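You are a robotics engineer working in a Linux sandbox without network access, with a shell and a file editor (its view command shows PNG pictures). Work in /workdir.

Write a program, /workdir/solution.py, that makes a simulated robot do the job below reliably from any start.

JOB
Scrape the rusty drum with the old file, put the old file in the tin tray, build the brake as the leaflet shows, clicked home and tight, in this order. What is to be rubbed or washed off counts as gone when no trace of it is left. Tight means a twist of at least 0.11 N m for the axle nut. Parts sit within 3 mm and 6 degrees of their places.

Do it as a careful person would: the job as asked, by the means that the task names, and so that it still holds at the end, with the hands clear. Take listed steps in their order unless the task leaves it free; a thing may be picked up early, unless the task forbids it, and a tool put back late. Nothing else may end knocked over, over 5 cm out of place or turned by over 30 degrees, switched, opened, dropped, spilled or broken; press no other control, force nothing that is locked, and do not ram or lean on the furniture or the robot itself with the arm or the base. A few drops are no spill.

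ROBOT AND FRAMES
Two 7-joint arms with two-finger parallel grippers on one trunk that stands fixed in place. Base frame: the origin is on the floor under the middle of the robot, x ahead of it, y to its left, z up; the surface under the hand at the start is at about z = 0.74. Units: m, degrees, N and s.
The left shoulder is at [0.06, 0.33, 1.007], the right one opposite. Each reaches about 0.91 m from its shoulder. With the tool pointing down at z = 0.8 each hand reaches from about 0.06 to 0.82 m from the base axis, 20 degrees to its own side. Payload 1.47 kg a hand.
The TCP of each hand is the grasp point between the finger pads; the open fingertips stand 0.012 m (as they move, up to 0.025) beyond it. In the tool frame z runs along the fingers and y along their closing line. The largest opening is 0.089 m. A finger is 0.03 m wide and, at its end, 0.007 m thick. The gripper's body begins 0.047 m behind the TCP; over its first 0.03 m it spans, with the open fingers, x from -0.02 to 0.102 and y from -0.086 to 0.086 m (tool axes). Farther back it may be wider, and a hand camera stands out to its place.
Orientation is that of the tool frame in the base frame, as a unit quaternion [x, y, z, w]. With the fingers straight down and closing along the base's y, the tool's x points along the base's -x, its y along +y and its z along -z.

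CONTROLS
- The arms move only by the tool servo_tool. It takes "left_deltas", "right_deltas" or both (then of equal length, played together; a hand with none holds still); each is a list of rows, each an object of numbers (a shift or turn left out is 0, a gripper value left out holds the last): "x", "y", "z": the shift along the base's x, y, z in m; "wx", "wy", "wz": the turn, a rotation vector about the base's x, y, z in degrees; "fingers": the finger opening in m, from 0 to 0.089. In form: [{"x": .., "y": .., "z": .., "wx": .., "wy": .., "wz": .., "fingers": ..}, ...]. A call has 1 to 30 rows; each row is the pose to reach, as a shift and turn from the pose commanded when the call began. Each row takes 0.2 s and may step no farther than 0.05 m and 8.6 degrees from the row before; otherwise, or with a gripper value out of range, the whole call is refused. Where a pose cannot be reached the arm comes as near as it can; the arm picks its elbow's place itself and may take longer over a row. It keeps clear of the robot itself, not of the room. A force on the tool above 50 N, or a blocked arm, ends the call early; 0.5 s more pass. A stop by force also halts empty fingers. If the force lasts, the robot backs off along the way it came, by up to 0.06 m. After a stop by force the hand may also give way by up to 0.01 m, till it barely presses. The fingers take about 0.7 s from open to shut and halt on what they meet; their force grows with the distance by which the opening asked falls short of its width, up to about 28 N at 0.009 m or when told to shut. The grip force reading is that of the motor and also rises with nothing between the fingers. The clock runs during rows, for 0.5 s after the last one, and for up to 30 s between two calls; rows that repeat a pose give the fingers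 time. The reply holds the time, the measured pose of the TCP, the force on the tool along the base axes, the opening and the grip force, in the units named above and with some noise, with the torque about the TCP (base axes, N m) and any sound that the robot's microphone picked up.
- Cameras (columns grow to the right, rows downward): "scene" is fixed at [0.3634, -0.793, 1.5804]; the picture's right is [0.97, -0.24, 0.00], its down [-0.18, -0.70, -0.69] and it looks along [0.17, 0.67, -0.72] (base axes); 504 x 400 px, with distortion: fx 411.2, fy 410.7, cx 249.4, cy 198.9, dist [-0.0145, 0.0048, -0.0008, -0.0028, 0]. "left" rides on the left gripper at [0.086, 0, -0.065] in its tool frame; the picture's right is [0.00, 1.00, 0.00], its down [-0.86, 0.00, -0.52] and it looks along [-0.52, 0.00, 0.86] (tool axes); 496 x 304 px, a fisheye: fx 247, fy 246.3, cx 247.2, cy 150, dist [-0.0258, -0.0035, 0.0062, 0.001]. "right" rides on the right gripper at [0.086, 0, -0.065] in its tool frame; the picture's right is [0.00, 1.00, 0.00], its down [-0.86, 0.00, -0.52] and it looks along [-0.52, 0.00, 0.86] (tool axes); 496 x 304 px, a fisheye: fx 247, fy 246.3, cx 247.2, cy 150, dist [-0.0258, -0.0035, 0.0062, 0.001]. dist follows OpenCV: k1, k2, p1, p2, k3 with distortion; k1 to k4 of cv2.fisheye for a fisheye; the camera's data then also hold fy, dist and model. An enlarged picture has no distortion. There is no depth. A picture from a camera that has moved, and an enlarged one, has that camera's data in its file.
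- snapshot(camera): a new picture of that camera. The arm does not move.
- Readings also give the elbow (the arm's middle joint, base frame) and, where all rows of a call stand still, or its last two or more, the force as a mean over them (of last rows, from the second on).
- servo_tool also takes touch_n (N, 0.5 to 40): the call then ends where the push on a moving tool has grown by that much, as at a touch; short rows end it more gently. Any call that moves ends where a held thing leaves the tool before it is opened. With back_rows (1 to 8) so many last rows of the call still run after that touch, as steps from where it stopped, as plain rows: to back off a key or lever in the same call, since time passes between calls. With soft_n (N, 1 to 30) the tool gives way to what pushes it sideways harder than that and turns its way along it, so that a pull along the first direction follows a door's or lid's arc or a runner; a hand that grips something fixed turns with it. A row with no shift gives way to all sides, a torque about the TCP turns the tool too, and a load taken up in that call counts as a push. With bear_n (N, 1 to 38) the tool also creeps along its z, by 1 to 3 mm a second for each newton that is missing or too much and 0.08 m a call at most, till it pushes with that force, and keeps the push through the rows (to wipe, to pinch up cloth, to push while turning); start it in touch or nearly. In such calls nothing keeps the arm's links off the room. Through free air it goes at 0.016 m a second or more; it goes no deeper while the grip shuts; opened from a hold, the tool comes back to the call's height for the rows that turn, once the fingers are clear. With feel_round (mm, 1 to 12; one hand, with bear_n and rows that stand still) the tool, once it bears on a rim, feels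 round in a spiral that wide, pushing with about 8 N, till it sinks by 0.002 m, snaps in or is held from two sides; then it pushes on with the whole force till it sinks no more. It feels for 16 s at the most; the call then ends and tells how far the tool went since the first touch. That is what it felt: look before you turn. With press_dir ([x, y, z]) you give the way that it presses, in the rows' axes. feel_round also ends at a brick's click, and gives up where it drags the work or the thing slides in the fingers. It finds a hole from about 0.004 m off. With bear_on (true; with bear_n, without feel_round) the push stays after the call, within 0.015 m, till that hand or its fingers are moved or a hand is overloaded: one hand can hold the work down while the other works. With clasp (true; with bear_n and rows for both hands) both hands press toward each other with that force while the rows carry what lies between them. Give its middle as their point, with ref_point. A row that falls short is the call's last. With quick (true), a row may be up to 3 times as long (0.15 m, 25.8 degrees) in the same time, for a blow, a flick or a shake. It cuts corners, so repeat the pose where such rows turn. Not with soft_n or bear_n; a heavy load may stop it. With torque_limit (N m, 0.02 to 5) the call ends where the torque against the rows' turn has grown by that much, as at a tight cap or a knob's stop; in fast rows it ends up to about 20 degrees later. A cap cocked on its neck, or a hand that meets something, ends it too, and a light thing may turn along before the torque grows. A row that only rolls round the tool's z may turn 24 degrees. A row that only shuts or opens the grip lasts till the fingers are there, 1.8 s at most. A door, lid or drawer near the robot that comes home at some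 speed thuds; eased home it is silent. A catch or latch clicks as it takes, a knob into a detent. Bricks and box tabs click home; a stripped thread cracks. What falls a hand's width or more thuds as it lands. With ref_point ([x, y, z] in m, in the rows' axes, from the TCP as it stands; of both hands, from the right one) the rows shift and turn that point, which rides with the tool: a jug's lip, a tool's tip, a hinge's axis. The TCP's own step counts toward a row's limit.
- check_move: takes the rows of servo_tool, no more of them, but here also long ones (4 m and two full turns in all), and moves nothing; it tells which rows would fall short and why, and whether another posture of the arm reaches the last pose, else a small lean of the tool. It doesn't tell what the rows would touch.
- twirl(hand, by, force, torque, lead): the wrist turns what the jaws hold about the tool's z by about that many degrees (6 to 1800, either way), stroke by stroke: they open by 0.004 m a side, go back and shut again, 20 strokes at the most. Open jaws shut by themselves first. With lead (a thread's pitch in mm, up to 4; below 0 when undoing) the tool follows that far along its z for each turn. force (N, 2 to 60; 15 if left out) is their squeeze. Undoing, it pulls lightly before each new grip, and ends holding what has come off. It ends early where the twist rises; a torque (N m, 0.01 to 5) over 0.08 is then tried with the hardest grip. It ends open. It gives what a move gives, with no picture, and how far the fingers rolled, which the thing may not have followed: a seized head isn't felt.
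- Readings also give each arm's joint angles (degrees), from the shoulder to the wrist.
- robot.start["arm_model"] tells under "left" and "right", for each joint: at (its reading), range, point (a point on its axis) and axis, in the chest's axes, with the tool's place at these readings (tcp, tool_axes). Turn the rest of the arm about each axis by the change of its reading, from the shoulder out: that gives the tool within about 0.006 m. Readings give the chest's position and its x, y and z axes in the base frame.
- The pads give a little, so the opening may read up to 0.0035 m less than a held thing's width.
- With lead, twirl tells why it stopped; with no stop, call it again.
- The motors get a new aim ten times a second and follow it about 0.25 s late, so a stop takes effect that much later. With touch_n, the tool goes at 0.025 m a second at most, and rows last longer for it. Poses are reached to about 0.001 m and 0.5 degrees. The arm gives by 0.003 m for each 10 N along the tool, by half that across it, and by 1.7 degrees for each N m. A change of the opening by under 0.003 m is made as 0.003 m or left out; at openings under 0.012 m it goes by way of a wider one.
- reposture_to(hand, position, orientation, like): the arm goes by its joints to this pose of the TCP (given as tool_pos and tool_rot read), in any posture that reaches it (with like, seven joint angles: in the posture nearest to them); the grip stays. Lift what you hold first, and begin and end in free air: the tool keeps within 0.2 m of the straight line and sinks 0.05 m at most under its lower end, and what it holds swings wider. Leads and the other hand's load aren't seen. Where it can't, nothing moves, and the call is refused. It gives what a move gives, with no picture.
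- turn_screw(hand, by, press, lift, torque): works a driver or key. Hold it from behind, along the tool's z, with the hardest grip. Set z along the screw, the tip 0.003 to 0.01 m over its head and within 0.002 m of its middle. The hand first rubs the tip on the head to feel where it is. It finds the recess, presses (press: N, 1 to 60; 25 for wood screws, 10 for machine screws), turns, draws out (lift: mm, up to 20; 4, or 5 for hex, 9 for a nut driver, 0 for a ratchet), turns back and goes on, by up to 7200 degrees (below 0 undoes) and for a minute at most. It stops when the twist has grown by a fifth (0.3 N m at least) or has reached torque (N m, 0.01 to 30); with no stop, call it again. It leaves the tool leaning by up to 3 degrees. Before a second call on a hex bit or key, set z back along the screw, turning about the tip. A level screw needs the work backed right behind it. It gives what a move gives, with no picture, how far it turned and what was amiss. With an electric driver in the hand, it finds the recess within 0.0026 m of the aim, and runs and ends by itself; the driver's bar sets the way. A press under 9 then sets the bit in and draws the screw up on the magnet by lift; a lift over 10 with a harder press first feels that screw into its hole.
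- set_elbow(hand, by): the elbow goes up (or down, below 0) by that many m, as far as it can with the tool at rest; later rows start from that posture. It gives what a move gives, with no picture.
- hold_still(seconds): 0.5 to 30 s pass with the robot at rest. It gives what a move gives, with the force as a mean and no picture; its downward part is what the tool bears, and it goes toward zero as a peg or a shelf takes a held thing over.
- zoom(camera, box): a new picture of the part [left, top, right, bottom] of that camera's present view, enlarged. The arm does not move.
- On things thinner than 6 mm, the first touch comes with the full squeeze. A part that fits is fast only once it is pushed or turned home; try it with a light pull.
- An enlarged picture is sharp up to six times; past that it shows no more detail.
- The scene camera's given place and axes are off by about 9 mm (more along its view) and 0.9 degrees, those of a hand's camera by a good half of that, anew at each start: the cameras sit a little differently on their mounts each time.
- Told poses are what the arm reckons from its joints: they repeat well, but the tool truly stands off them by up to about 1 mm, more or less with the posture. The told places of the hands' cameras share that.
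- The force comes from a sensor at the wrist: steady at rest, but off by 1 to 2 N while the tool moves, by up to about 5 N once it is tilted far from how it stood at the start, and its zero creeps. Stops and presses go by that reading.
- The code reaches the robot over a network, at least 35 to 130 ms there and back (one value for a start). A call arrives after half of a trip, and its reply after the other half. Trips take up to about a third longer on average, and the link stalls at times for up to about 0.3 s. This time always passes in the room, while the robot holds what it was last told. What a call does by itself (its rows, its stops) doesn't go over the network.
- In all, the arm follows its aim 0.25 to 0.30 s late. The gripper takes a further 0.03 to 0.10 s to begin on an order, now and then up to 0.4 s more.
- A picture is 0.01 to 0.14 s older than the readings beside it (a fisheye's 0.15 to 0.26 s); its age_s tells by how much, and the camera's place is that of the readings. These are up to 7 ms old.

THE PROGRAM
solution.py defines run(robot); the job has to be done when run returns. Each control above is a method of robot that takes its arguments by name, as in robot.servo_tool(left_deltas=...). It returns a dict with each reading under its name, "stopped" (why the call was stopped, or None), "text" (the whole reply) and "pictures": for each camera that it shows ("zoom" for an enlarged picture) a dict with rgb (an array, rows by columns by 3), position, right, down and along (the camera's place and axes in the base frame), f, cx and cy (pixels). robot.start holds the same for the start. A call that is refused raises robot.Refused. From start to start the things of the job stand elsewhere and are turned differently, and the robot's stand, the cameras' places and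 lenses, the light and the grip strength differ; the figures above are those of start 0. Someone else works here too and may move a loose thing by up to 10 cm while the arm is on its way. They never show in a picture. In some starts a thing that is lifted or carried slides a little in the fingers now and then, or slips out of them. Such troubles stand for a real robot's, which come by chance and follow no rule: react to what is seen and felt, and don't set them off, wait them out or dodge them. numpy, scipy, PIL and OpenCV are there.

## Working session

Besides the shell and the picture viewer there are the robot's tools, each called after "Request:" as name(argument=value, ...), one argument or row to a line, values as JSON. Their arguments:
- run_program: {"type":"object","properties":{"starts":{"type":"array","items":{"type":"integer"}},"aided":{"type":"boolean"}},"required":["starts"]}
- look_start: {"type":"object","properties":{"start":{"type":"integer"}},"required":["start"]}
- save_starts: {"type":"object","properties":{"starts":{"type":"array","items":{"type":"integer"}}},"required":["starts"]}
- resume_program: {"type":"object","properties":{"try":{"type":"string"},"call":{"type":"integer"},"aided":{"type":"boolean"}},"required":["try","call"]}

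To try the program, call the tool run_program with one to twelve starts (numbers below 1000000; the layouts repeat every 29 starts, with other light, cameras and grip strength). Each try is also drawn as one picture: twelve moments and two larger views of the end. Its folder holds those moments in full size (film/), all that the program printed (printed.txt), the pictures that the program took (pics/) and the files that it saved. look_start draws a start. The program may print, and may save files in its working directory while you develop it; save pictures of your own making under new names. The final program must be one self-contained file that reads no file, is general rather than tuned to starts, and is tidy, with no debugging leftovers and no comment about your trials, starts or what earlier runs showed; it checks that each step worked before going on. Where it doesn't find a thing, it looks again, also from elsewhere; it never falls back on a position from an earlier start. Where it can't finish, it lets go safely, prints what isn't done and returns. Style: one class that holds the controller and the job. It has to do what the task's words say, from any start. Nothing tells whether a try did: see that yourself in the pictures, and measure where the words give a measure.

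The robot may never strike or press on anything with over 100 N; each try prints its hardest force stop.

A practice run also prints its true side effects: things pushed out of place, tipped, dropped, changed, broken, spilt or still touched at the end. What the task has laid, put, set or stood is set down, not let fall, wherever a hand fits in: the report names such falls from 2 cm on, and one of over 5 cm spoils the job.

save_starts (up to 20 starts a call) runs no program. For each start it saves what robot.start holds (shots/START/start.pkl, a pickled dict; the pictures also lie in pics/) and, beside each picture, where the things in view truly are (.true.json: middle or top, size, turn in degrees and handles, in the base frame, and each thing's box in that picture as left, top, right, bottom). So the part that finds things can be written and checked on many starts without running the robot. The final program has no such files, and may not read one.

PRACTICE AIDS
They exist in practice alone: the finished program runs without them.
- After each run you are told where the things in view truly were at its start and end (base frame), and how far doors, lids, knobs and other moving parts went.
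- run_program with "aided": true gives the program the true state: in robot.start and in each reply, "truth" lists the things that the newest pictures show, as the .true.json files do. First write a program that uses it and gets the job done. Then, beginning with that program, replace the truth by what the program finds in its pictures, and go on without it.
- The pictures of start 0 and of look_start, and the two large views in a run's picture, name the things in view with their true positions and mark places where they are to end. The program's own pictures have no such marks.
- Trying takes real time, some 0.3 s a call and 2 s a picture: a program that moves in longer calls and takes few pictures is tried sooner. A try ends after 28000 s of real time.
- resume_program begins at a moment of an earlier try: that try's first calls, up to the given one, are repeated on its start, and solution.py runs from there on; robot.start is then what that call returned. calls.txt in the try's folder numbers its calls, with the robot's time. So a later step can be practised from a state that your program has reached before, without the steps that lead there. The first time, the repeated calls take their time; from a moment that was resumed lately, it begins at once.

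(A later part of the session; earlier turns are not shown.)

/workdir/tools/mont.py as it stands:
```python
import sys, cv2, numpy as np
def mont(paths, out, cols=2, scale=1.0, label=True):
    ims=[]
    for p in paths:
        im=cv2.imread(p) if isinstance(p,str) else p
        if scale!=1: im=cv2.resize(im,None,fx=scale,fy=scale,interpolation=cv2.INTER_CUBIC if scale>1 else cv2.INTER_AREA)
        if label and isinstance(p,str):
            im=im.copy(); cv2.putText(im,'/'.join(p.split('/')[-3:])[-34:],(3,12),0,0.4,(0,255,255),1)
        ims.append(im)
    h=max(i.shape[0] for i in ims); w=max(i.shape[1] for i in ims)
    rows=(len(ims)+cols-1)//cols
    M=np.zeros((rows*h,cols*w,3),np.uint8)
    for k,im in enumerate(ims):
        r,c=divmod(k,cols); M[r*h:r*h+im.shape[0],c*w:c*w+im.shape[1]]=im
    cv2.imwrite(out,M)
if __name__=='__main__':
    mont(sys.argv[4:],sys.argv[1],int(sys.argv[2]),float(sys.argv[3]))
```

View /workdir/start0/pics/000_scene.png

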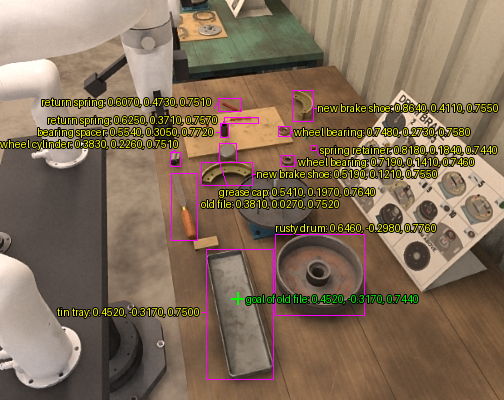

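```bash
cd /workdir; cat tools/truth.py; cat tools/mk.sh; cat tools/showlog.py; cat e1.py; python3 -c "
import json,glob
for f in sorted(glob.glob('shots/0/pics/*.true.json')):
    d=json.load(open(f)); print(f)
    for t in (d if isinstance(d,list) else d.get('things',d)): print('  ',t)
" | cut -c1-260; ls runs view; ls runs/009*/
```

```text
import json,sys
def truth(s):
    out=[]
    for c in ('scene','left','right'):
        for t in json.load(open(f'/workdir/shots/{s}/pics/000_{c}.true.json'))['things']:
            k=t.get('centre',t.get('top'))
            if not any(o['name']==t['name'] and o.get('centre',o.get('top'))==k for o in out): out.append(t)
    return sorted(out,key=lambda t:t['name'])
if __name__=='__main__':
    import collections
    by=collections.defaultdict(list)
    for s in range(20):
        for t in truth(s): by[t['name']].append((s,t))
    for n,l in by.items():
        if n=='tray': continue
        print('==',n,{tuple(t['size']) for s,t in l})
        print('; '.join('%d:%.2f,%.2f,%.3f y%d t%d'%(s,*t['centre'],t['yaw'],t['tilt']) for s,t in l))
#!/bin/bash
cat /workdir/tools/explib.py $1 > /workdir/solution.py
import sys; sys.path.insert(0,'/workdir/tools')
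from geo import *; from mont import mont
import glob,re
run=sorted(glob.glob('/workdir/runs/%s*'%sys.argv[1]))[-1]
log=pickle.load(open(run+'/log.pkl','rb'))
pat=sys.argv[2]; ims=[]
for i,e in enumerate(log):
    if re.search(pat,f"{i} {e['tag']}"):
        a=bgr(e['pic']['rgb']); cv2.putText(a,f"{i} {e['tag']}",(4,18),0,0.6,(0,255,255),1); ims.append(a)
mont(ims,'/workdir/view/a.png',int(sys.argv[3]),float(sys.argv[4])); print(run,len(log),len(ims))
def run(robot):
    x=X(robot)
    x.repost('right',[0.35,-0.40,1.05],downR(90))
    x.repost('left',[0.35,0.35,1.05],downR(-90))
    T=np.array([0.614,-0.061,0.82])
    for h,az in(('left',-35),('right',26)):
        A=Rot.from_euler('z',az,degrees=True)
        for lean,side,tw,d,off in [(35,0,-120,.28,0),(35,0,-60,.22,1),(35,0,0,.30,0),(35,0,60,.22,-1),(35,0,120,.28,0),(15,25,120,.24,0),(15,25,0,.24,0),(15,-25,0,.24,0),(15,-25,-120,.24,0),(10,0,-90,.22,1),(10,0,0,.22,0),(10,0,90,.22,-1),(10,0,160,.22,0)]:
            R=A*Rot.from_euler('x',side,degrees=True)*Rot.from_euler('y',-lean,degrees=True)*downR(tw)
            p=T-R.apply(CAM+ALONG*d+[0,0.04*off,0])
            if x.go(h,p,R,hold=3) is None: continue
            r=x.zoom_at(h,T,0.11,'cal'); x.zoom_at(h,T+[0,0,0.03],0.05,'cal2')
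            x.show(h); r=robot.hold_still(seconds=0.5); print('   ',r[h+'_tool_pos'],r[h+'_tool_rot'],x.last[h+'_tool_rot'])
        x.go(h,[0.35,0.40 if h=='left' else -0.4,1.05],downR(0)); x.show(h,'before')
        x.last=robot.set_elbow(hand=h,by=0.3); x.show(h,'elbow'); print(x.last['text'][-300:])
    x.save()
shots/0/pics/000_left.true.json
   {'name': 'old file', 'centre': [0.381, 0.027, 0.752], 'size': [0.25, 0.024, 0.024], 'yaw': 93.0, 'tilt': 0, 'foot_top_z': [0.739, 0.764], 'box': [95, 35, 219, 69]}
   {'name': 'rusty drum', 'centre': [0.646, -0.298, 0.776], 'size': [0.195, 0.195, 0.073], 'yaw': -160.0, 'tilt': 0, 'foot_top_z': [0.74, 0.813], 'box': [31, 139, 94, 209]}
   {'name': 'tray', 'top': [0.452, -0.317, 0.744], 'size': [0.294, 0.084], 'yaw': -91.0}
   {'name': 'new brake shoe', 'centre': [0.519, 0.121, 0.755], 'size': [0.061, 0.15, 0.03], 'yaw': 91.0, 'tilt': 0, 'foot_top_z': [0.74, 0.77], 'box': [188, 77, 224, 153]}
   {'name': 'hold-down spring', 'centre': [0.382, 0.384, 0.747], 'size': [0.014, 0.013, 0.014], 'yaw': 152.0, 'tilt': 0, 'foot_top_z': [0.74, 0.754], 'box': [339, 45, 349, 53]}
   {'name': 'wheel bearing', 'centre': [0.719, 0.141, 0.746], 'size': [0.04, 0.04, 0.012], 'yaw': -75.0, 'tilt': 0, 'foot_top_z': [0.74, 0.752], 'box': [215, 183, 232, 198]}
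   {'name': 'new brake shoe', 'centre': [0.864, 0.411, 0.755], 'size': [0.061, 0.15, 0.03], 'yaw': -9.0, 'tilt': 0, 'foot_top_z': [0.74, 0.77], 'box': [298, 217, 338, 240]}
   {'name': 'wheel bearing', 'centre': [0.748, 0.273, 0.758], 'size': [0.04, 0.04, 0.012], 'yaw': 2.0, 'tilt': 0, 'foot_top_z': [0.752, 0.764], 'box': [269, 195, 286, 209]}
   {'name': 'bearing spacer', 'centre': [0.554, 0.305, 0.772], 'size': [0.024, 0.024, 0.04], 'yaw': 59.0, 'tilt': 0, 'foot_top_z': [0.752, 0.792], 'box': [293, 125, 309, 146]}
   {'name': 'wheel cylinder', 'centre': [0.383, 0.226, 0.751], 'size': [0.054, 0.022, 0.027], 'yaw': -105.0, 'tilt': 86, 'foot_top_z': [0.739, 0.763], 'box': [246, 36, 277, 56]}
   {'name': 'return spring', 'centre': [0.625, 0.371, 0.757], 'size': [0.112, 0.01, 0.019], 'yaw': 177.0, 'tilt': 90, 'foot_top_z': [0.752, 0.762], 'box': [320, 137, 332, 179]}
   {'name': 'spring retainer', 'centre': [0.818, 0.184, 0.744], 'size': [0.016, 0.016, 0.008], 'yaw': 71.0, 'tilt': 0, 'foot_top_z': [0.74, 0.748]}
   {'name': 'return spring', 'centre': [0.607, 0.473, 0.751], 'size': [0.112, 0.01, 0.019], 'yaw': 124.0, 'tilt': 177, 'foot_top_z': [0.739, 0.763], 'box': [346, 139, 387, 166]}
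   {'name': 'axle nut', 'centre': [0.701, 0.071, 0.746], 'size': [0.026, 0.026, 0.012], 'yaw': 26.0, 'tilt': 0, 'foot_top_z': [0.74, 0.752], 'box': [189, 180, 199, 190]}
   {'name': 'grease cap', 'centre': [0.541, 0.197, 0.764], 'size': [0.052, 0.052, 0.036], 'yaw': 92.0, 'tilt': 16, 'foot_top_z': [0.74, 0.789], 'box': [231, 112, 260, 142]}
   {'name': 'tin tray', 'centre': [0.452, -0.317, 0.75], 'size': [0.3, 0.09, 0.02], 'yaw': -91.0, 'tilt': 0, 'foot_top_z': [0.74, 0.76], 'box': [3, 74, 90, 125]}
shots/0/pics/000_right.true.json
   {'name': 'old file', 'centre': [0.381, 0.027, 0.752], 'size': [0.25, 0.024, 0.024], 'yaw': 93.0, 'tilt': 0, 'foot_top_z': [0.739, 0.764], 'box': [274, 60, 392, 87]}
   {'name': 'rusty drum', 'centre': [0.646, -0.298, 0.776], 'size': [0.195, 0.195, 0.073], 'yaw': -160.0, 'tilt': 0, 'foot_top_z': [0.74, 0.813], 'box': [140, 151, 224, 227]}
   {'name': 'tray', 'top': [0.452, -0.317, 0.744], 'size': [0.294, 0.084], 'yaw': -91.0}
   {'name': 'new brake shoe', 'centre': [0.519, 0.121, 0.755], 'size': [0.061, 0.15, 0.03], 'yaw': 91.0, 'tilt': 0, 'foot_top_z': [0.74, 0.77], 'box': [349, 101, 381, 166]}
   {'name': 'hold-down spring', 'centre': [0.382, 0.384, 0.747], 'size': [0.014, 0.013, 0.014], 'yaw': 152.0, 'tilt': 0, 'foot_top_z': [0.74, 0.754], 'box': [451, 86, 458, 94]}
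   {'name': 'wheel bearing', 'centre': [0.719, 0.141, 0.746], 'size': [0.04, 0.04, 0.012], 'yaw': -75.0, 'tilt': 0, 'foot_top_z': [0.74, 0.752]}
   {'name': 'new brake shoe', 'centre': [0.864, 0.411, 0.755], 'size': [0.061, 0.15, 0.03], 'yaw': -9.0, 'tilt': 0, 'foot_top_z': [0.74, 0.77], 'box': [392, 213, 427, 236]}
   {'name': 'wheel bearing', 'centre': [0.748, 0.273, 0.758], 'size': [0.04, 0.04, 0.012], 'yaw': 2.0, 'tilt': 0, 'foot_top_z': [0.752, 0.764], 'box': [382, 198, 397, 212]}
   {'name': 'bearing spacer', 'centre': [0.554, 0.305, 0.772], 'size': [0.024, 0.024, 0.04], 'yaw': 59.0, 'tilt': 0, 'foot_top_z': [0.752, 0.792], 'box': [415, 143, 431, 160]}
   {'name': 'wheel cylinder', 'centre': [0.383, 0.226, 0.751], 'size': [0.054, 0.022, 0.027], 'yaw': -105.0, 'tilt': 86, 'foot_top_z': [0.739, 0.763], 'box': [404, 74, 424, 93]}
   {'name': 'return spring', 'centre': [0.625, 0.371, 0.757], 'size': [0.112, 0.01, 0.019], 'yaw': 177.0, 'tilt': 90, 'foot_top_z': [0.752, 0.762], 'box': [418, 153, 435, 185]}
   {'name': 'spring retainer', 'centre': [0.818, 0.184, 0.744], 'size': [0.016, 0.016, 0.008], 'yaw': 71.0, 'tilt': 0, 'foot_top_z': [0.74, 0.748]}
   {'name': 'return spring', 'centre': [0.607, 0.473, 0.751], 'size': [0.112, 0.01, 0.019], 'yaw': 124.0, 'tilt': 177, 'foot_top_z': [0.739, 0.763], 'box': [438, 154, 464, 174]}
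   {'name': 'axle nut', 'centre': [0.701, 0.071, 0.746], 'size': [0.026, 0.026, 0.012], 'yaw': 26.0, 'tilt': 0, 'foot_top_z': [0.74, 0.752], 'box': [327, 190, 336, 200]}
   {'name': 'grease cap', 'centre': [0.541, 0.197, 0.764], 'size': [0.052, 0.052, 0.036], 'yaw': 92.0, 'tilt': 16, 'foot_top_z': [0.74, 0.789], 'box': [380, 132, 403, 158]}
   {'name': 'tin tray', 'centre': [0.452, -0.317, 0.75], 'size': [0.3, 0.09, 0.02], 'yaw': -91.0, 'tilt': 0, 'foot_top_z': [0.74, 0.76], 'box': [98, 81, 238, 131]}
shots/0/pics/000_scene.true.json
   {'name': 'old file', 'centre': [0.381, 0.027, 0.752], 'size': [0.25, 0.024, 0.024], 'yaw': 93.0, 'tilt': 0, 'foot_top_z': [0.739, 0.764], 'box': [171, 173, 197, 240]}
   {'name': 'rusty drum', 'centre': [0.646, -0.298, 0.776], 'size': [0.195, 0.195, 0.073], 'yaw': -160.0, 'tilt': 0, 'foot_top_z': [0.74, 0.813], 'box': [275, 234, 364, 315]}
   {'name': 'tray', 'top': [0.452, -0.317, 0.744], 'size': [0.294, 0.084], 'yaw': -91.0}
   {'name': 'new brake shoe', 'centre': [0.519, 0.121, 0.755], 'size': [0.061, 0.15, 0.03], 'yaw': 91.0, 'tilt': 0, 'foot_top_z': [0.74, 0.77], 'box': [201, 162, 252, 185]}
   {'name': 'hold-down spring', 'centre': [0.382, 0.384, 0.747], 'size': [0.014, 0.013, 0.014], 'yaw': 152.0, 'tilt': 0, 'foot_top_z': [0.74, 0.754]}
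   {'name': 'wheel bearing', 'centre': [0.719, 0.141, 0.746], 'size': [0.04, 0.04, 0.012], 'yaw': -75.0, 'tilt': 0, 'foot_top_z': [0.74, 0.752], 'box': [281, 155, 294, 166]}
   {'name': 'new brake shoe', 'centre': [0.864, 0.411, 0.755], 'size': [0.061, 0.15, 0.03], 'yaw': -9.0, 'tilt': 0, 'foot_top_z': [0.74, 0.77], 'box': [292, 90, 313, 121]}
   {'name': 'wheel bearing', 'centre': [0.748, 0.273, 0.758], 'size': [0.04, 0.04, 0.012], 'yaw': 2.0, 'tilt': 0, 'foot_top_z': [0.752, 0.764], 'box': [278, 126, 290, 136]}
   {'name': 'bearing spacer', 'centre': [0.554, 0.305, 0.772], 'size': [0.024, 0.024, 0.04], 'yaw': 59.0, 'tilt': 0, 'foot_top_z': [0.752, 0.792], 'box': [220, 123, 228, 137]}
   {'name': 'wheel cylinder', 'centre': [0.383, 0.226, 0.751], 'size': [0.054, 0.022, 0.027], 'yaw': -105.0, 'tilt': 86, 'foot_top_z': [0.739, 0.763], 'box': [170, 152, 180, 166]}
   {'name': 'return spring', 'centre': [0.625, 0.371, 0.757], 'size': [0.112, 0.01, 0.019], 'yaw': 177.0, 'tilt': 90, 'foot_top_z': [0.752, 0.762], 'box': [224, 117, 258, 123]}
   {'name': 'spring retainer', 'centre': [0.818, 0.184, 0.744], 'size': [0.016, 0.016, 0.008], 'yaw': 71.0, 'tilt': 0, 'foot_top_z': [0.74, 0.748], 'box': [311, 145, 316, 150]}
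   {'name': 'return spring', 'centre': [0.607, 0.473, 0.751], 'size': [0.112, 0.01, 0.019], 'yaw': 124.0, 'tilt': 177, 'foot_top_z': [0.739, 0.763], 'box': [218, 98, 241, 111]}
   {'name': 'axle nut', 'centre': [0.701, 0.071, 0.746], 'size': [0.026, 0.026, 0.012], 'yaw': 26.0, 'tilt': 0, 'foot_top_z': [0.74, 0.752]}
   {'name': 'grease cap', 'centre': [0.541, 0.197, 0.764], 'size': [0.052, 0.052, 0.036], 'yaw': 92.0, 'tilt': 16, 'foot_top_z': [0.74, 0.789], 'box': [219, 143, 236, 162]}
   {'name': 'tin tray', 'centre': [0.452, -0.317, 0.75], 'size': [0.3, 0.09, 0.02], 'yaw': -91.0, 'tilt': 0, 'foot_top_z': [0.74, 0.76], 'box': [206, 249, 273, 379]}
runs:
002_start0
003_start0
004_start0
005_start0
006_start0
007_start0
008_start0
009_start0

view:
a.png
b.png
c.png
calls.txt
film
film.png
log.pkl
pics
printed.txt
solution.py
```

```bash
cd /workdir; python3 -c "
import pickle,glob
for f in sorted(glob.glob('runs/*/log.pkl')):
    l=pickle.load(open(f,'rb')); print(f,len(l)); print('   ',[(i,e['tag']) for i,e in enumerate(l)])
" | cut -c1-1800; python3 tools/truth.py | cut -c1-1400
```

```text
runs/006_start0/log.pkl 22
    [(0, 'cal'), (1, 'cal'), (2, 'cal'), (3, 'cal'), (4, 'cal'), (5, 'cal'), (6, 'cal'), (7, 'cal'), (8, 'cal'), (9, 'cal'), (10, 'cal'), (11, 'cal'), (12, 'cal'), (13, 'cal'), (14, 'cal'), (15, 'cal'), (16, 'cal'), (17, 'cal'), (18, 'cal'), (19, 'cal'), (20, 'cal'), (21, 'cal')]
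runs/007_start0/log.pkl 83
    [(0, 'cal'), (1, 'cal'), (2, 'cal'), (3, 'cal'), (4, 'cal'), (5, 'cal'), (6, 'cal'), (7, 'cal'), (8, 'cal'), (9, 'cal'), (10, 'cal'), (11, 'cal'), (12, 'cal'), (13, 'cal'), (14, 'cal'), (15, 'cal'), (16, 'cal'), (17, 'cal'), (18, 'cal'), (19, 'cal'), (20, 'cal'), (21, 'cal'), (22, 'cal'), (23, 'cal'), (24, 'cal'), (25, 'cal'), (26, 'cal'), (27, 'cal'), (28, 'cal'), (29, 'cal'), (30, 'cal'), (31, 'cal'), (32, 'cal'), (33, 'cal'), (34, 'cal'), (35, 'cal'), (36, 'cal'), (37, 'cal'), (38, 'cal'), (39, 'cal'), (40, 'cal'), (41, 'cal'), (42, 'cal'), (43, 'cal'), (44, 'cal'), (45, 'cal'), (46, 'cal'), (47, 'cal'), (48, 'shoe'), (49, 'shoe'), (50, 'shoe'), (51, 'cyl'), (52, 'cyl'), (53, 'hd'), (54, 'hd'), (55, 'rs1'), (56, 'rs1'), (57, 'rs1'), (58, 'rs2'), (59, 'rs2'), (60, 'rs2'), (61, 'spacer'), (62, 'spacer'), (63, 'spacer'), (64, 'cap'), (65, 'cap'), (66, 'cap'), (67, 'bear'), (68, 'bear'), (69, 'nut'), (70, 'nut'), (71, 'ret'), (72, 'ret'), (73, 'ret'), (74, 'rests'), (75, 'rests'), (76, 'rests'), (77, 'file'), (78, 'file'), (79, 'file'), (80, 'drum'), (81, 'drum'), (82, 'drum')]
runs/008_start0/log.pkl 20
    [(0, 'floor'), (1, 'floor'), (2, 'floor'), (3, 'floor'), (4, 'side'), (5, 'side'), (6, 'side'), (7, 'grip'), (8, 'grip0.089'), (9, 'own0.089'), (10, 'grip0.06'), (11, 'own0.06'), (12, 'grip0.04'), (13, 'own0.04'), (14, 'grip0.02'), (15, 'own0.02'), (16, 'grip0'), (17, 'own0'), (18, 'grip'), (19, 'grip')]
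runs/009_start0/log.pkl 52
    [(0, 'cal'), (1, 'cal2'), (2, 'cal'), (3, 'cal2'), (4, 'cal'), (5, 'cal2'), (6, 'cal'), (7, 'cal2'), (8, 'cal'), (9, 'cal2'), (10, 'cal'), (11, 'cal2'), (12, 'cal'), (13, 'cal2'), (14, 'cal'), (15, 'cal2'), (16, 'cal'), (17, 'cal2'), (18, 'cal'), (19, 'cal2'), (20, 'cal'), (21, 'cal2'), (22, 'cal'), (23, 'cal2'), (24, 'cal'), (25, 'cal2'), (26, 'cal'), (27, 'cal2'), (28, 'cal'), (29, 'cal2'), (30, 'cal'), (31, 'cal2'), (32, 'cal'), (33, 'cal2'), (34, 'cal'), (35, 'cal2'), (36, 'cal'), (37, 'cal2'), (38, 'cal'), (39, 'cal2'), (40, 'cal'), (41, 'cal2'), (42, 'cal'), (43, 'cal2'), (44, 'cal'), (45, 'cal2'), (46, 'cal'), (47, 'cal2'), (48, 'cal'), (49, 'cal2'), (50, 'cal'), (51, 'cal2')]
== axle nut {(0.026, 0.026, 0.012)}
0:0.70,0.07,0.746 y26 t0; 1:0.81,0.32,0.746 y-47 t0; 2:0.58,0.32,0.758 y-44 t0; 3:0.51,0.21,0.746 y14 t0; 4:0.31,0.13,0.746 y-93 t0; 5:0.69,0.35,0.758 y180 t0; 6:0.37,0.49,0.758 y-122 t0; 7:0.65,0.54,0.752 y-100 t36; 8:0.38,0.26,0.746 y-133 t0; 9:0.66,0.44,0.758 y27 t0; 10:0.31,0.30,0.746 y-5 t0; 11:0.53,0.49,0.758 y176 t0; 12:0.26,0.39,0.746 y113 t0; 13:0.80,0.46,0.746 y104 t0; 14:0.36,0.52,0.746 y-13 t0; 15:0.59,0.36,0.758 y-174 t0; 16:0.45,-0.10,0.746 y29 t0; 17:0.37,0.40,0.758 y-109 t0; 18:0.59,0.00,0.746 y120 t0; 19:0.54,0.21,0.758 y-140 t0
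== bearing spacer {(0.024, 0.024, 0.04)}
0:0.55,0.30,0.772 y59 t0; 1:0.72,0.41,0.772 y139 t0; 2:0.48,0.35,0.772 y-134 t0; 3:0.65,0.31,0.772 y-116 t0; 4:0.71,0.35,0.760 y148 t0; 5:0.42,0.28,0.772 y-117 t0; 6:0.50,0.38,0.772 y83 t0; 7:0.55,0.16,0.760 y-89 t0; 8:0.50,0.45,0.760 y4 t0; 9:0.67,0.27,0.760 y-101 t0; 10:0.43,0.28,0.772 y80 t0; 11:0.61,0.22,0.760 y92 t0; 12:0.55,0.38,0.772 y156 t0; 13:0.66,0.20,0.760 y115 t0; 14:0.70,0.51,0.760 y-93 t0; 15:0.46,0.27,0.772 y54 t0; 16:0.63,0.41,0.760 y-56 t0; 17:0.47,0.58,0.760 y-48 t0; 18:0.72,0.39,0.760 y15 t0; 19:0.66,0.01,0.760 y64 t0
== grease cap {(0.052, 0.052, 0.036)}
0:0.54,0.20,0.764 y92 t16; 1:0.64,0.59,0.758 y-93 t0; 2:0.50,0.46,0.758 y-14 t0; 3:0.68,0.24,0.770 y-84 t0; 7:0.57,0.33,0.770 y109 t0; 9:0.84,0.39,0.764 y48 t16; 11:0.79,0.32,0.758 y87 t0; 13:0.79,0.20,0.758 y176 t0; 14:0.77,0.45,0.758 y-91 t0; 15:0.44,0.40,0.770 y126 t0; 16:0.65,0.09,0.758 y174 t0
== hold-down spring {(0.014, 0.013, 0.014)}
0:0.38,0.38,0.747 y152 t0; 1:0.41,0.52,0.747 y24 t0; 3:0.70,0.46,0.747 y116 t0; 4:0.25,0.20,0.747 y60 t0; 4:0.71,0.17,0.747 y0 t0; 5:0.79,0.37,0.747 y120 t0; 5:0.57,0.41,0.747 y118 t0; 6:0.52,0.17,0.747 y-53 t0; 6:0.41,0.13,0.747 y161 t0; 7:0.53,0.43,0.759 y177 t0; 8:0.53,0.30,0.759 y91 t0; 8:0.35,0.32,0.747 y-97 t0; 10:0.45,0.40,0.747 y-34 t0; 10:0.36,0.36,0.747 y12 t0; 11:0.77,0.54,0.747 y97 t0; 12:0.42,0.41,0.759 y55 t0; 12:0.50,0.45,0.759 y83 t0; 13:0.41,0.41,0.747 y24 t0; 14:0.36,0.42,0.747 y173 t0; 16:0.53,0.32,0.759 y170 t0; 17:0.44,0.39,0.759 y15 t0; 17:0.35,0.53,0.759 y112 t0; 18:0.67,0.29,0.759 y-67 t0; 18:0.52,0.23,0.759 y-103 t0; 19:0.51,0.14,0.747 y-90 t0; 19:0.47,-0.01,0.747 y-91 t0
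== new brake shoe {(0.061, 0.15, 0.03)}
0:0.52,0.12,0.755 y91 t0; 0:0.86,0.41,0.755 y-9 t0; 1:0.52,0.18,0.755 y82 t0; 1:0.75,0.20,0.755 y2 t0; 2:0.34,0.18,0.755 y-158 t0; 2:0.61,0.12,0.755 y-134 t0; 3:0.53,0.12,0.755 y101 t0; 3:0.71,0.09,0.755 y90 t0; 4:0.45,0.08,0.755 y111 t0; 4:0.63,0.10,0.755 y-84 t0; 5:0.40,0.12,0.755 y-146 t0; 5:0.76,0.02,0.755 y-154 t0; 6:0.40,0.22,0.755 y95 t0; 6:0.67,0.28,0.755 y158 t0; 7:0.44,0.27,0.755 y84 t0; 7:0.69,0.12,0.755 y12 t0; 8:0.57,0.12,0.755 y37 t0; 8:0.75,0.15,0.755 y62 t0; 9:0.56,0.26,0.755 y154 t0; 9:0.83,0.21,0.755 y-3 t0; 10:0.53,0.10,0.755 y87 t0; 10:0.70,0.06,0.755 y-27 t0; 11:0.43,0.22,0.755 y88 t0; 11:0.72,0.21,0.755 y50 t0; 12:0.39,0.22,0.755 y-179 t0; 12:0.66,0.08,0.755 y176 t0; 13:0.54,0.10,0.755 y-89 t0; 13:0.72,0.12,0.755 y90 t0; 14:0.47,0.17,0.755 y90 t0; 14:0.72,-0.03,0.755 y150 t0; 15:0.45,0.14,0.755 y96 t0; 15:0.67,-0.11,0.755 y168 t0; 16:0.53,0.08,0.755 y96 t0; 16:0.74,0.05,0.755 y-178 t0; 17:0.32,0.24,0.755 y115 t0; 17:0.54,0.20,0.755 y96 t0; 18:0.41,0.01,0.755 y144 t0; 18:0.65,0.07,0.755 y90 t0; 19:0.39,0.10,0.755 y-112 t0; 19:0.68,0.09,0.755 y-100 t0
== old file {(0.25, 0.024, 0.024)}
0:0.38,0.03,0.752 y93 t0; 1:0.40,0.05,0.752 y-84 t0; 2:0.32,-0.05,0.752 y90 t0; 3:0.42,-0.08,0.752 y-91 t0; 4:0.30,-0.06,0.752 y-86 t0; 5:0.41,-0.13,0.752 y-81 t0; 6:0.28,0.04,0.752 y-104 t0; 7:0.38,0.07,0.752 y-123 t0; 8:0.45,0.11,0.753 y95 t1; 9:0.45,0.07,0.752 y-98 t0; 10:0.35,0.01,0.752 y77 t0; 11:0.49,-0.00,0.752 y-81 t0; 12:0.32,0.04,0.752 y-85 t0; 13:0.44,-0.06,0.752 y-56 t0; 14:0.36,0.00,0.752 y-95 t0; 15:0.32,0.04,0.752 y90 t0; 16:0.37,0.07,0.752 y-107 t0; 17:0.36,0.05,0.752 y-114 t0; 18:0.32,0.11,0.752 y90 t0; 19:0.35,-0.10,0.752 y-108 t0
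== return spring {(0.112, 0.01, 0.019)}
0:0.62,0.37,0.757 y177 t90; 0:0.61,0.47,0.751 y124 t177; 1:0.55,0.38,0.757 y180 t90; 1:0.37,0.35,0.745 y-31 t90; 2:0.46,0.10,0.745 y-136 t90; 2:0.34,0.40,0.745 y-118 t90; 3:0.38,0.23,0.745 y48 t90; 3:0.69,0.38,0.757 y-3 t90; 4:0.46,0.33,0.757 y172 t90; 4:0.28,0.37,0.751 y-18 t177; 5:0.70,0.21,0.757 y13 t90; 5:0.75,0.28,0.757 y179 t90; 6:0.32,0.32,0.757 y-154 t98; 6:0.53,0.26,0.745 y81 t90; 7:0.35,0.39,0.749 y93 t180; 7:0.41,0.51,0.757 y110 t90; 8:0.46,0.34,0.764 y-90 t0; 8:0.81,0.31,0.745 y77 t90; 9:0.44,0.56,0.745 y-79 t90; 9:0.75,0.38,0.757 y-100 t90; 10:0.52,0.40,0.756 y-82 t132; 10:0.52,0.24,0.757 y154 t90; 11:0.54,0.41,0.757 y29 t90; 11:0.39,0.44,0.745 y105 t90; 12:0.34,0.37,0.757 y51 t90; 12:0.44,0.51,0.757 y-103 t90; 13:0.51,0.46,0.745 y-8 t90; 13:0.51,0.27,0.757 y1 t90; 14:0.38,0.24,0.745 y177 t90; 14:0.55,0.47,0.757 y179 t90; 15:0.52,0.49,0.745 y-151 t90; 15:0.57,0.10,0.745 y101 t90; 16:0.48,0.32,0.757 y-92 t90; 16:0.41,0.23,0.759 y175 t164; 17:0.30,0.43,0.745 y-98 t90; 17:0.53,0.48,0.757 y130 t90; 18:0.61,0.22,0.757 y2 t90; 18:0.34,0.28,0.745 y-85 t90; 19:0.34,0.35,0.745 y79 t90; 19:0.45,0.34,0.757 y156 t90
== rusty drum {(0.195, 0.195, 0.073)}
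0:0.65,-0.30,0.776 y-160 t0; 1:0.70,-0.16,0.776 y14 t0; 2:0.64,-0.41,0.776 y126 t0; 3:0.64,-0.35,0.776 y-70 t0; 4:0.57,-0.35,0.776 y-39 t0; 5:0.64,-0.38,0.776 y-20 t0; 6:0.55,-0.20,0.776 y130 t0; 7:0.58,-0.28,0.776 y117 t0; 8:0.60,-0.32,0.776 y99 t0; 9:0.74,-0.14,0.776 y-73 t0; 10:0.62,-0.42,0.776 y-3 t0; 11:0.66,-0.15,0.776 y-90 t0; 12:0.55,-0.20,0.776 y11 t0; 13:0.67,-0.37,0.776 y30 t0; 14:0.60,-0.29,0.776 y-144 t0; 15:0.58,-0.34,0.776 y57 t0; 16:0.67,-0.37,0.776 y30 t0; 17:0.58,-0.29,0.776 y38 t0; 18:0.57,-0.37,0.776 y8 t0; 19:0.65,-0.38,0.776 y-84 t0
== spring retainer {(0.016, 0.016, 0.008)}
0:0.82,0.18,0.744 y71 t0; 1:0.46,0.39,0.756 y99 t0; 1:0.36,0.45,0.744 y177 t0; 2:0.41,0.45,0.744 y113 t0; 2:0.74,0.10,0.744 y94 t0; 3:0.63,0.47,0.744 y156 t0; 3:0.60,0.23,0.756 y-26 t0; 4:0.36,0.28,0.756 y-34 t0; 4:0.34,0.51,0.744 y-49 t0; 5:0.37,0.26,0.744 y-23 t0; 5:0.48,0.28,0.756 y-111 t0; 6:0.31,0.42,0.747 y-68 t90; 6:0.47,0.30,0.744 y19 t180; 7:0.63,0.38,0.756 y149 t0; 7:0.33,0.24,0.744 y89 t0; 8:0.38,0.37,0.744 y55 t0; 8:0.69,0.48,0.744 y101 t0; 9:0.59,0.35,0.744 y-64 t180; 9:0.68,0.50,0.756 y110 t0; 10:0.41,0.14,0.744 y162 t0; 10:0.83,0.23,0.744 y-125 t0; 11:0.86,0.51,0.744 y96 t0; 11:0.62,0.42,0.756 y-135 t0; 12:0.48,0.22,0.744 y-145 t0; 12:0.27,0.31,0.744 y166 t0; 13:0.48,0.34,0.756 y41 t0; 13:0.39,0.26,0.744 y162 t0; 14:0.63,0.37,0.756 y127 t0; 14:0.46,0.11,0.744 y-26 t0; 15:0.77,0.43,0.744 y163 t0; 15:0.76,0.24,0.744 y57 t0; 16:0.56,0.24,0.756 y-87 t0; 16:0.38,0.27,0.744 y-105 t0; 17:0.62,0.34,0.756 y-9 t0; 17:0.25,0.48,0.744 y-161 t0; 18:0.79,-0.03,0.744 y41 t0; 18:0.55,0.42,0.744 y57 t0; 19:0.64,0.24,0.756 y175 t0; 19:0.34,0.20,0.744 y73 t0
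== tin tray {(0.3, 0.09, 0.02)}
0:0.45,-0.32,0.750 y-91 t0; 9:0.46,-0.23,0.750 y-81 t0
== wheel bearing {(0.04, 0.04, 0.012)}
0:0.72,0.14,0.746 y-75 t0; 0:0.75,0.27,0.758 y2 t0; 1:0.84,0.44,0.746 y131 t0; 1:0.57,0.44,0.758 y-156 t0; 2:0.84,0.37,0.746 y-113 t0; 2:0.47,0.24,0.758 y-169 t0; 3:0.55,0.47,0.746 y101 t0; 3:0.76,0.01,0.746 y-173 t0; 4:0.59,0.48,0.746 y87 t0; 4:0.50,0.50,0.746 y147 t0; 5:0.64,0.48,0.746 y153 t0; 5:0.64,0.34,0.758 y167 t0; 6:0.49,0.48,0.758 y73 t0; 6:0.56,0.42,0.758 y-98 t0; 7:0.56,0.50,0.758 y-9 t0; 7:0.82,0.44,0.746 y-174 t0; 8:0.73,0.38,0.758 y-112 t0; 8:0.73,0.03,0.746 y-45 t0; 9:0.43,0.46,0.746 y96 t0; 9:0.44,0.38,0.746 y74 t0; 10:0.59,0.47,0.746 y-157 t0; 10:0.61,0.33,0.758 y-87 t0; 11:0.91,0.34,0.746 y-43 t0; 11:0.66,0.60,0.746 y18 t0; 12:0.73,0.32,0.746 y92 t0; 12:0.62,0.59,0.746 y67 t0; 13:0.71,0.27,0.758 y82 t0; 13:0.78,0.37,0.752 y44 t20; 14:0.58,0.40,0.758 y-4 t0; 14:0.55,0.32,0.758 y-159 t0; 15:0.70,0.12,0.746 y128 t0; 15:0.51,0.32,0.758 y-96 t0; 16:0.90,0.32,0.746 y-166 t0; 16:0.69,0.22,0.758 y-114 t0; 17:0.67,0.60,0.746 y89 t0; 17:0.54,0.35,0.758 y-124 t0; 18:0.61,0.45,0.746 y25 t0; 18:0.53,0.11,0.746 y75 t0; 19:0.43,0.43,0.746 y-21 t0; 19:0.86,0.23,0.746 y30 t0
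== wheel cylinder {(0.054, 0.022, 0.027)}
0:0.38,0.23,0.751 y-105 t86; 1:0.69,0.30,0.753 y21 t153; 2:0.66,0.35,0.763 y2 t86; 3:0.55,0.28,0.763 y-135 t86; 4:0.70,0.24,0.751 y-87 t86; 5:0.60,0.25,0.763 y-58 t86; 6:0.73,0.48,0.751 y-45 t86; 7:0.33,0.50,0.751 y-77 t86; 8:0.64,0.31,0.763 y-48 t86; 9:0.63,0.55,0.763 y-86 t86; 10:0.61,0.26,0.763 y-101 t86; 11:0.37,0.32,0.751 y64 t86; 12:0.49,0.58,0.751 y-164 t86; 13:0.62,0.45,0.751 y-178 t86; 14:0.63,0.13,0.751 y0 t86; 15:0.29,0.24,0.751 y123 t86; 16:0.52,0.18,0.763 y-69 t86; 17:0.70,0.34,0.751 y-95 t86; 18:0.71,-0.00,0.751 y165 t86; 19:0.75,0.37,0.751 y-37 t86
```

```bash
cd /workdir; python3 tools/showlog.py 007 '^(48|51|53|55|58|61|64|67|69|71|74|77|80|81|1|5) ' 4 0.75; ls runs/00[2-4]*/pics | head -60
```

```text
/workdir/runs/007_start0 83 16
runs/002_start0/pics:
000_left.json
000_left.png
000_right.json
000_right.png
000_scene.json
000_scene.png
001_zoom.json
001_zoom.png
002_zoom.json
002_zoom.png
003_zoom.json
003_zoom.png
004_zoom.json
004_zoom.png
005_zoom.json
005_zoom.png
006_zoom.json
006_zoom.png
007_zoom.json
007_zoom.png
008_zoom.json
008_zoom.png

runs/003_start0/pics:
000_left.json
000_left.png
000_right.json
000_right.png
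000_scene.json
000_scene.png
002_right.json
002_right.png
003_zoom.json
003_zoom.png
004_zoom.json
004_zoom.png
005_zoom.json
005_zoom.png
006_zoom.json
006_zoom.png
007_zoom.json
007_zoom.png
008_zoom.json
008_zoom.png
009_zoom.json
009_zoom.png
010_zoom.json
010_zoom.png
011_zoom.json
011_zoom.png
012_zoom.json
012_zoom.png
013_zoom.json
013_zoom.png
014_zoom.json
014_zoom.png

runs/004_start0/pics:
000_left.json
```

View /workdir/view/a.png

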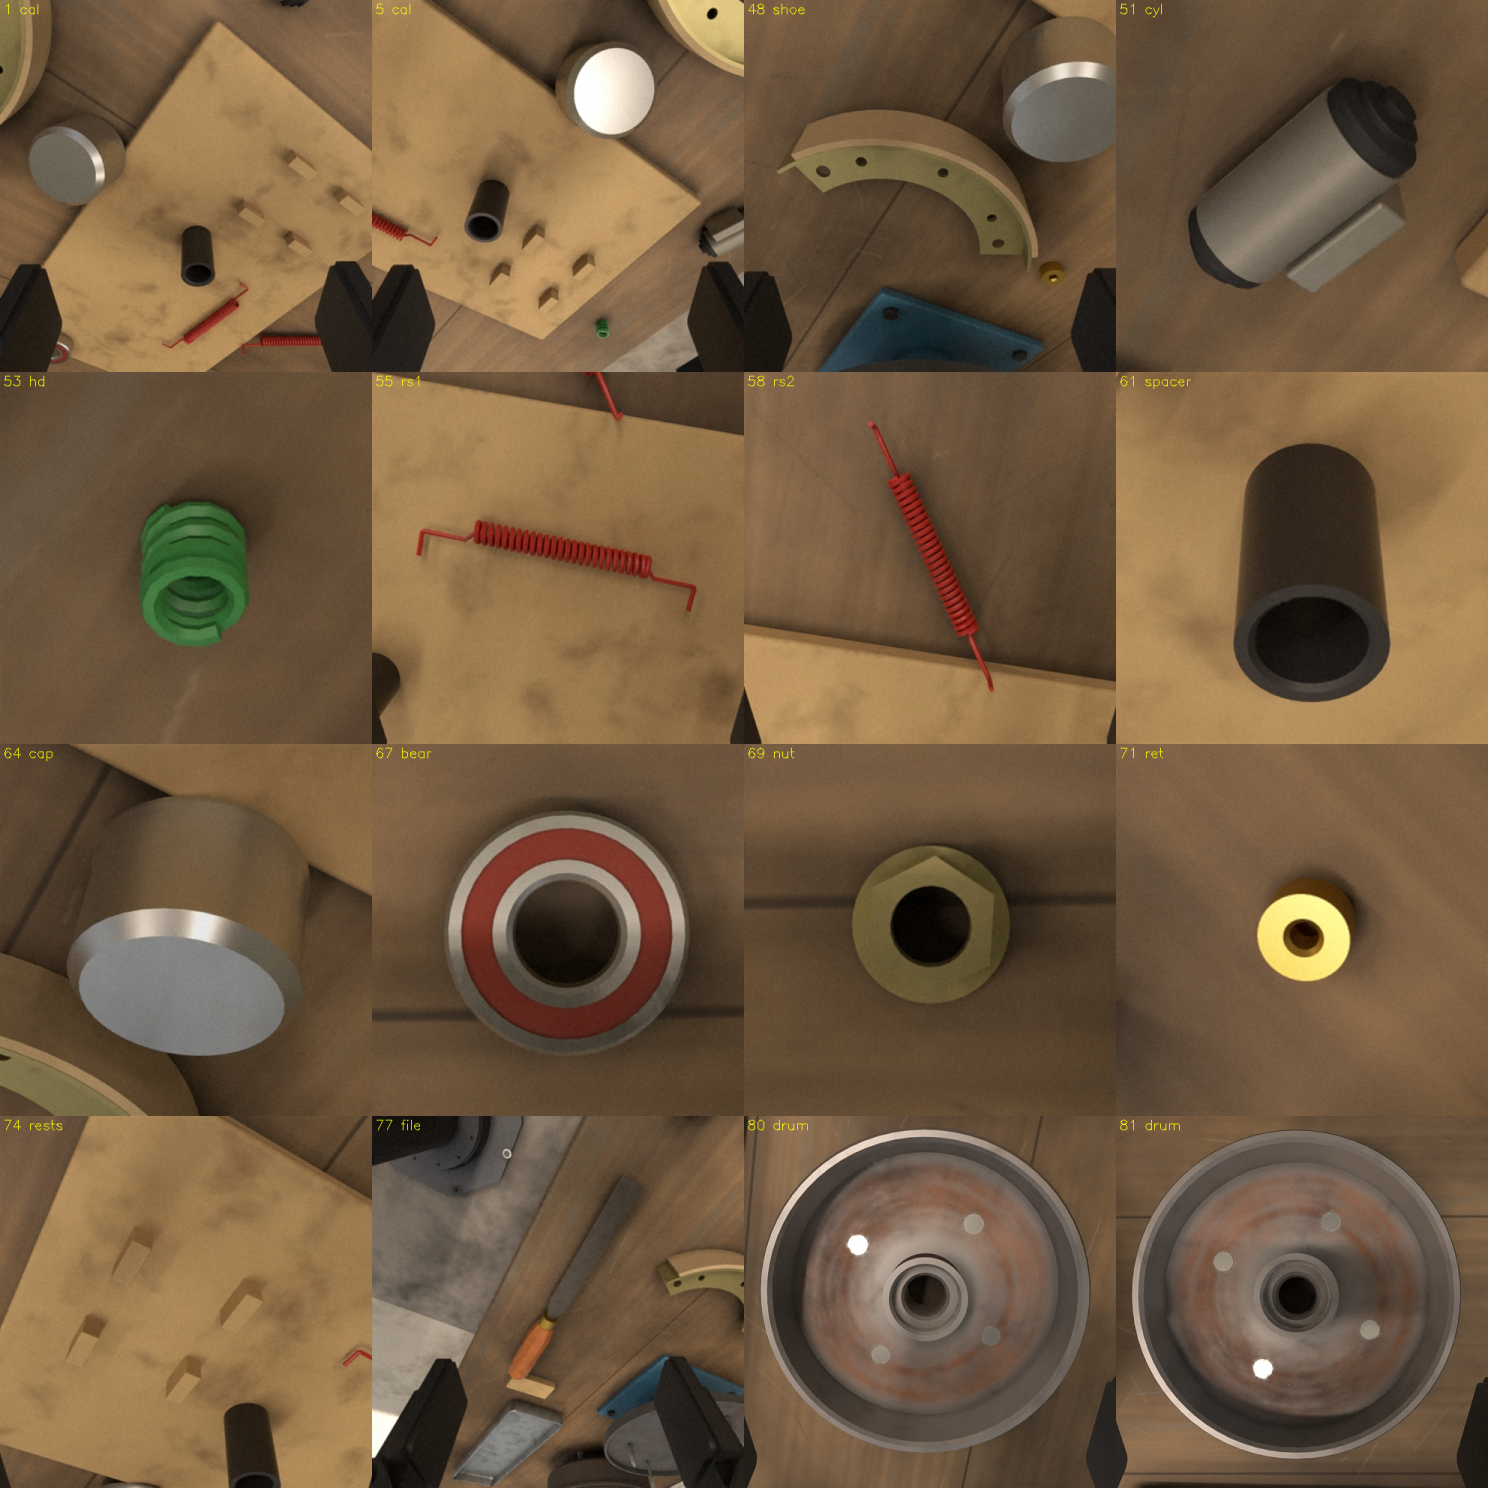

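```bash
cd /workdir; python3 tools/mont.py view/a.png 4 0.8 runs/003_start0/pics/0{03,04,05,06,07,08,09,10,11,12,13,14}_zoom.png
```

```text
(no output)
```

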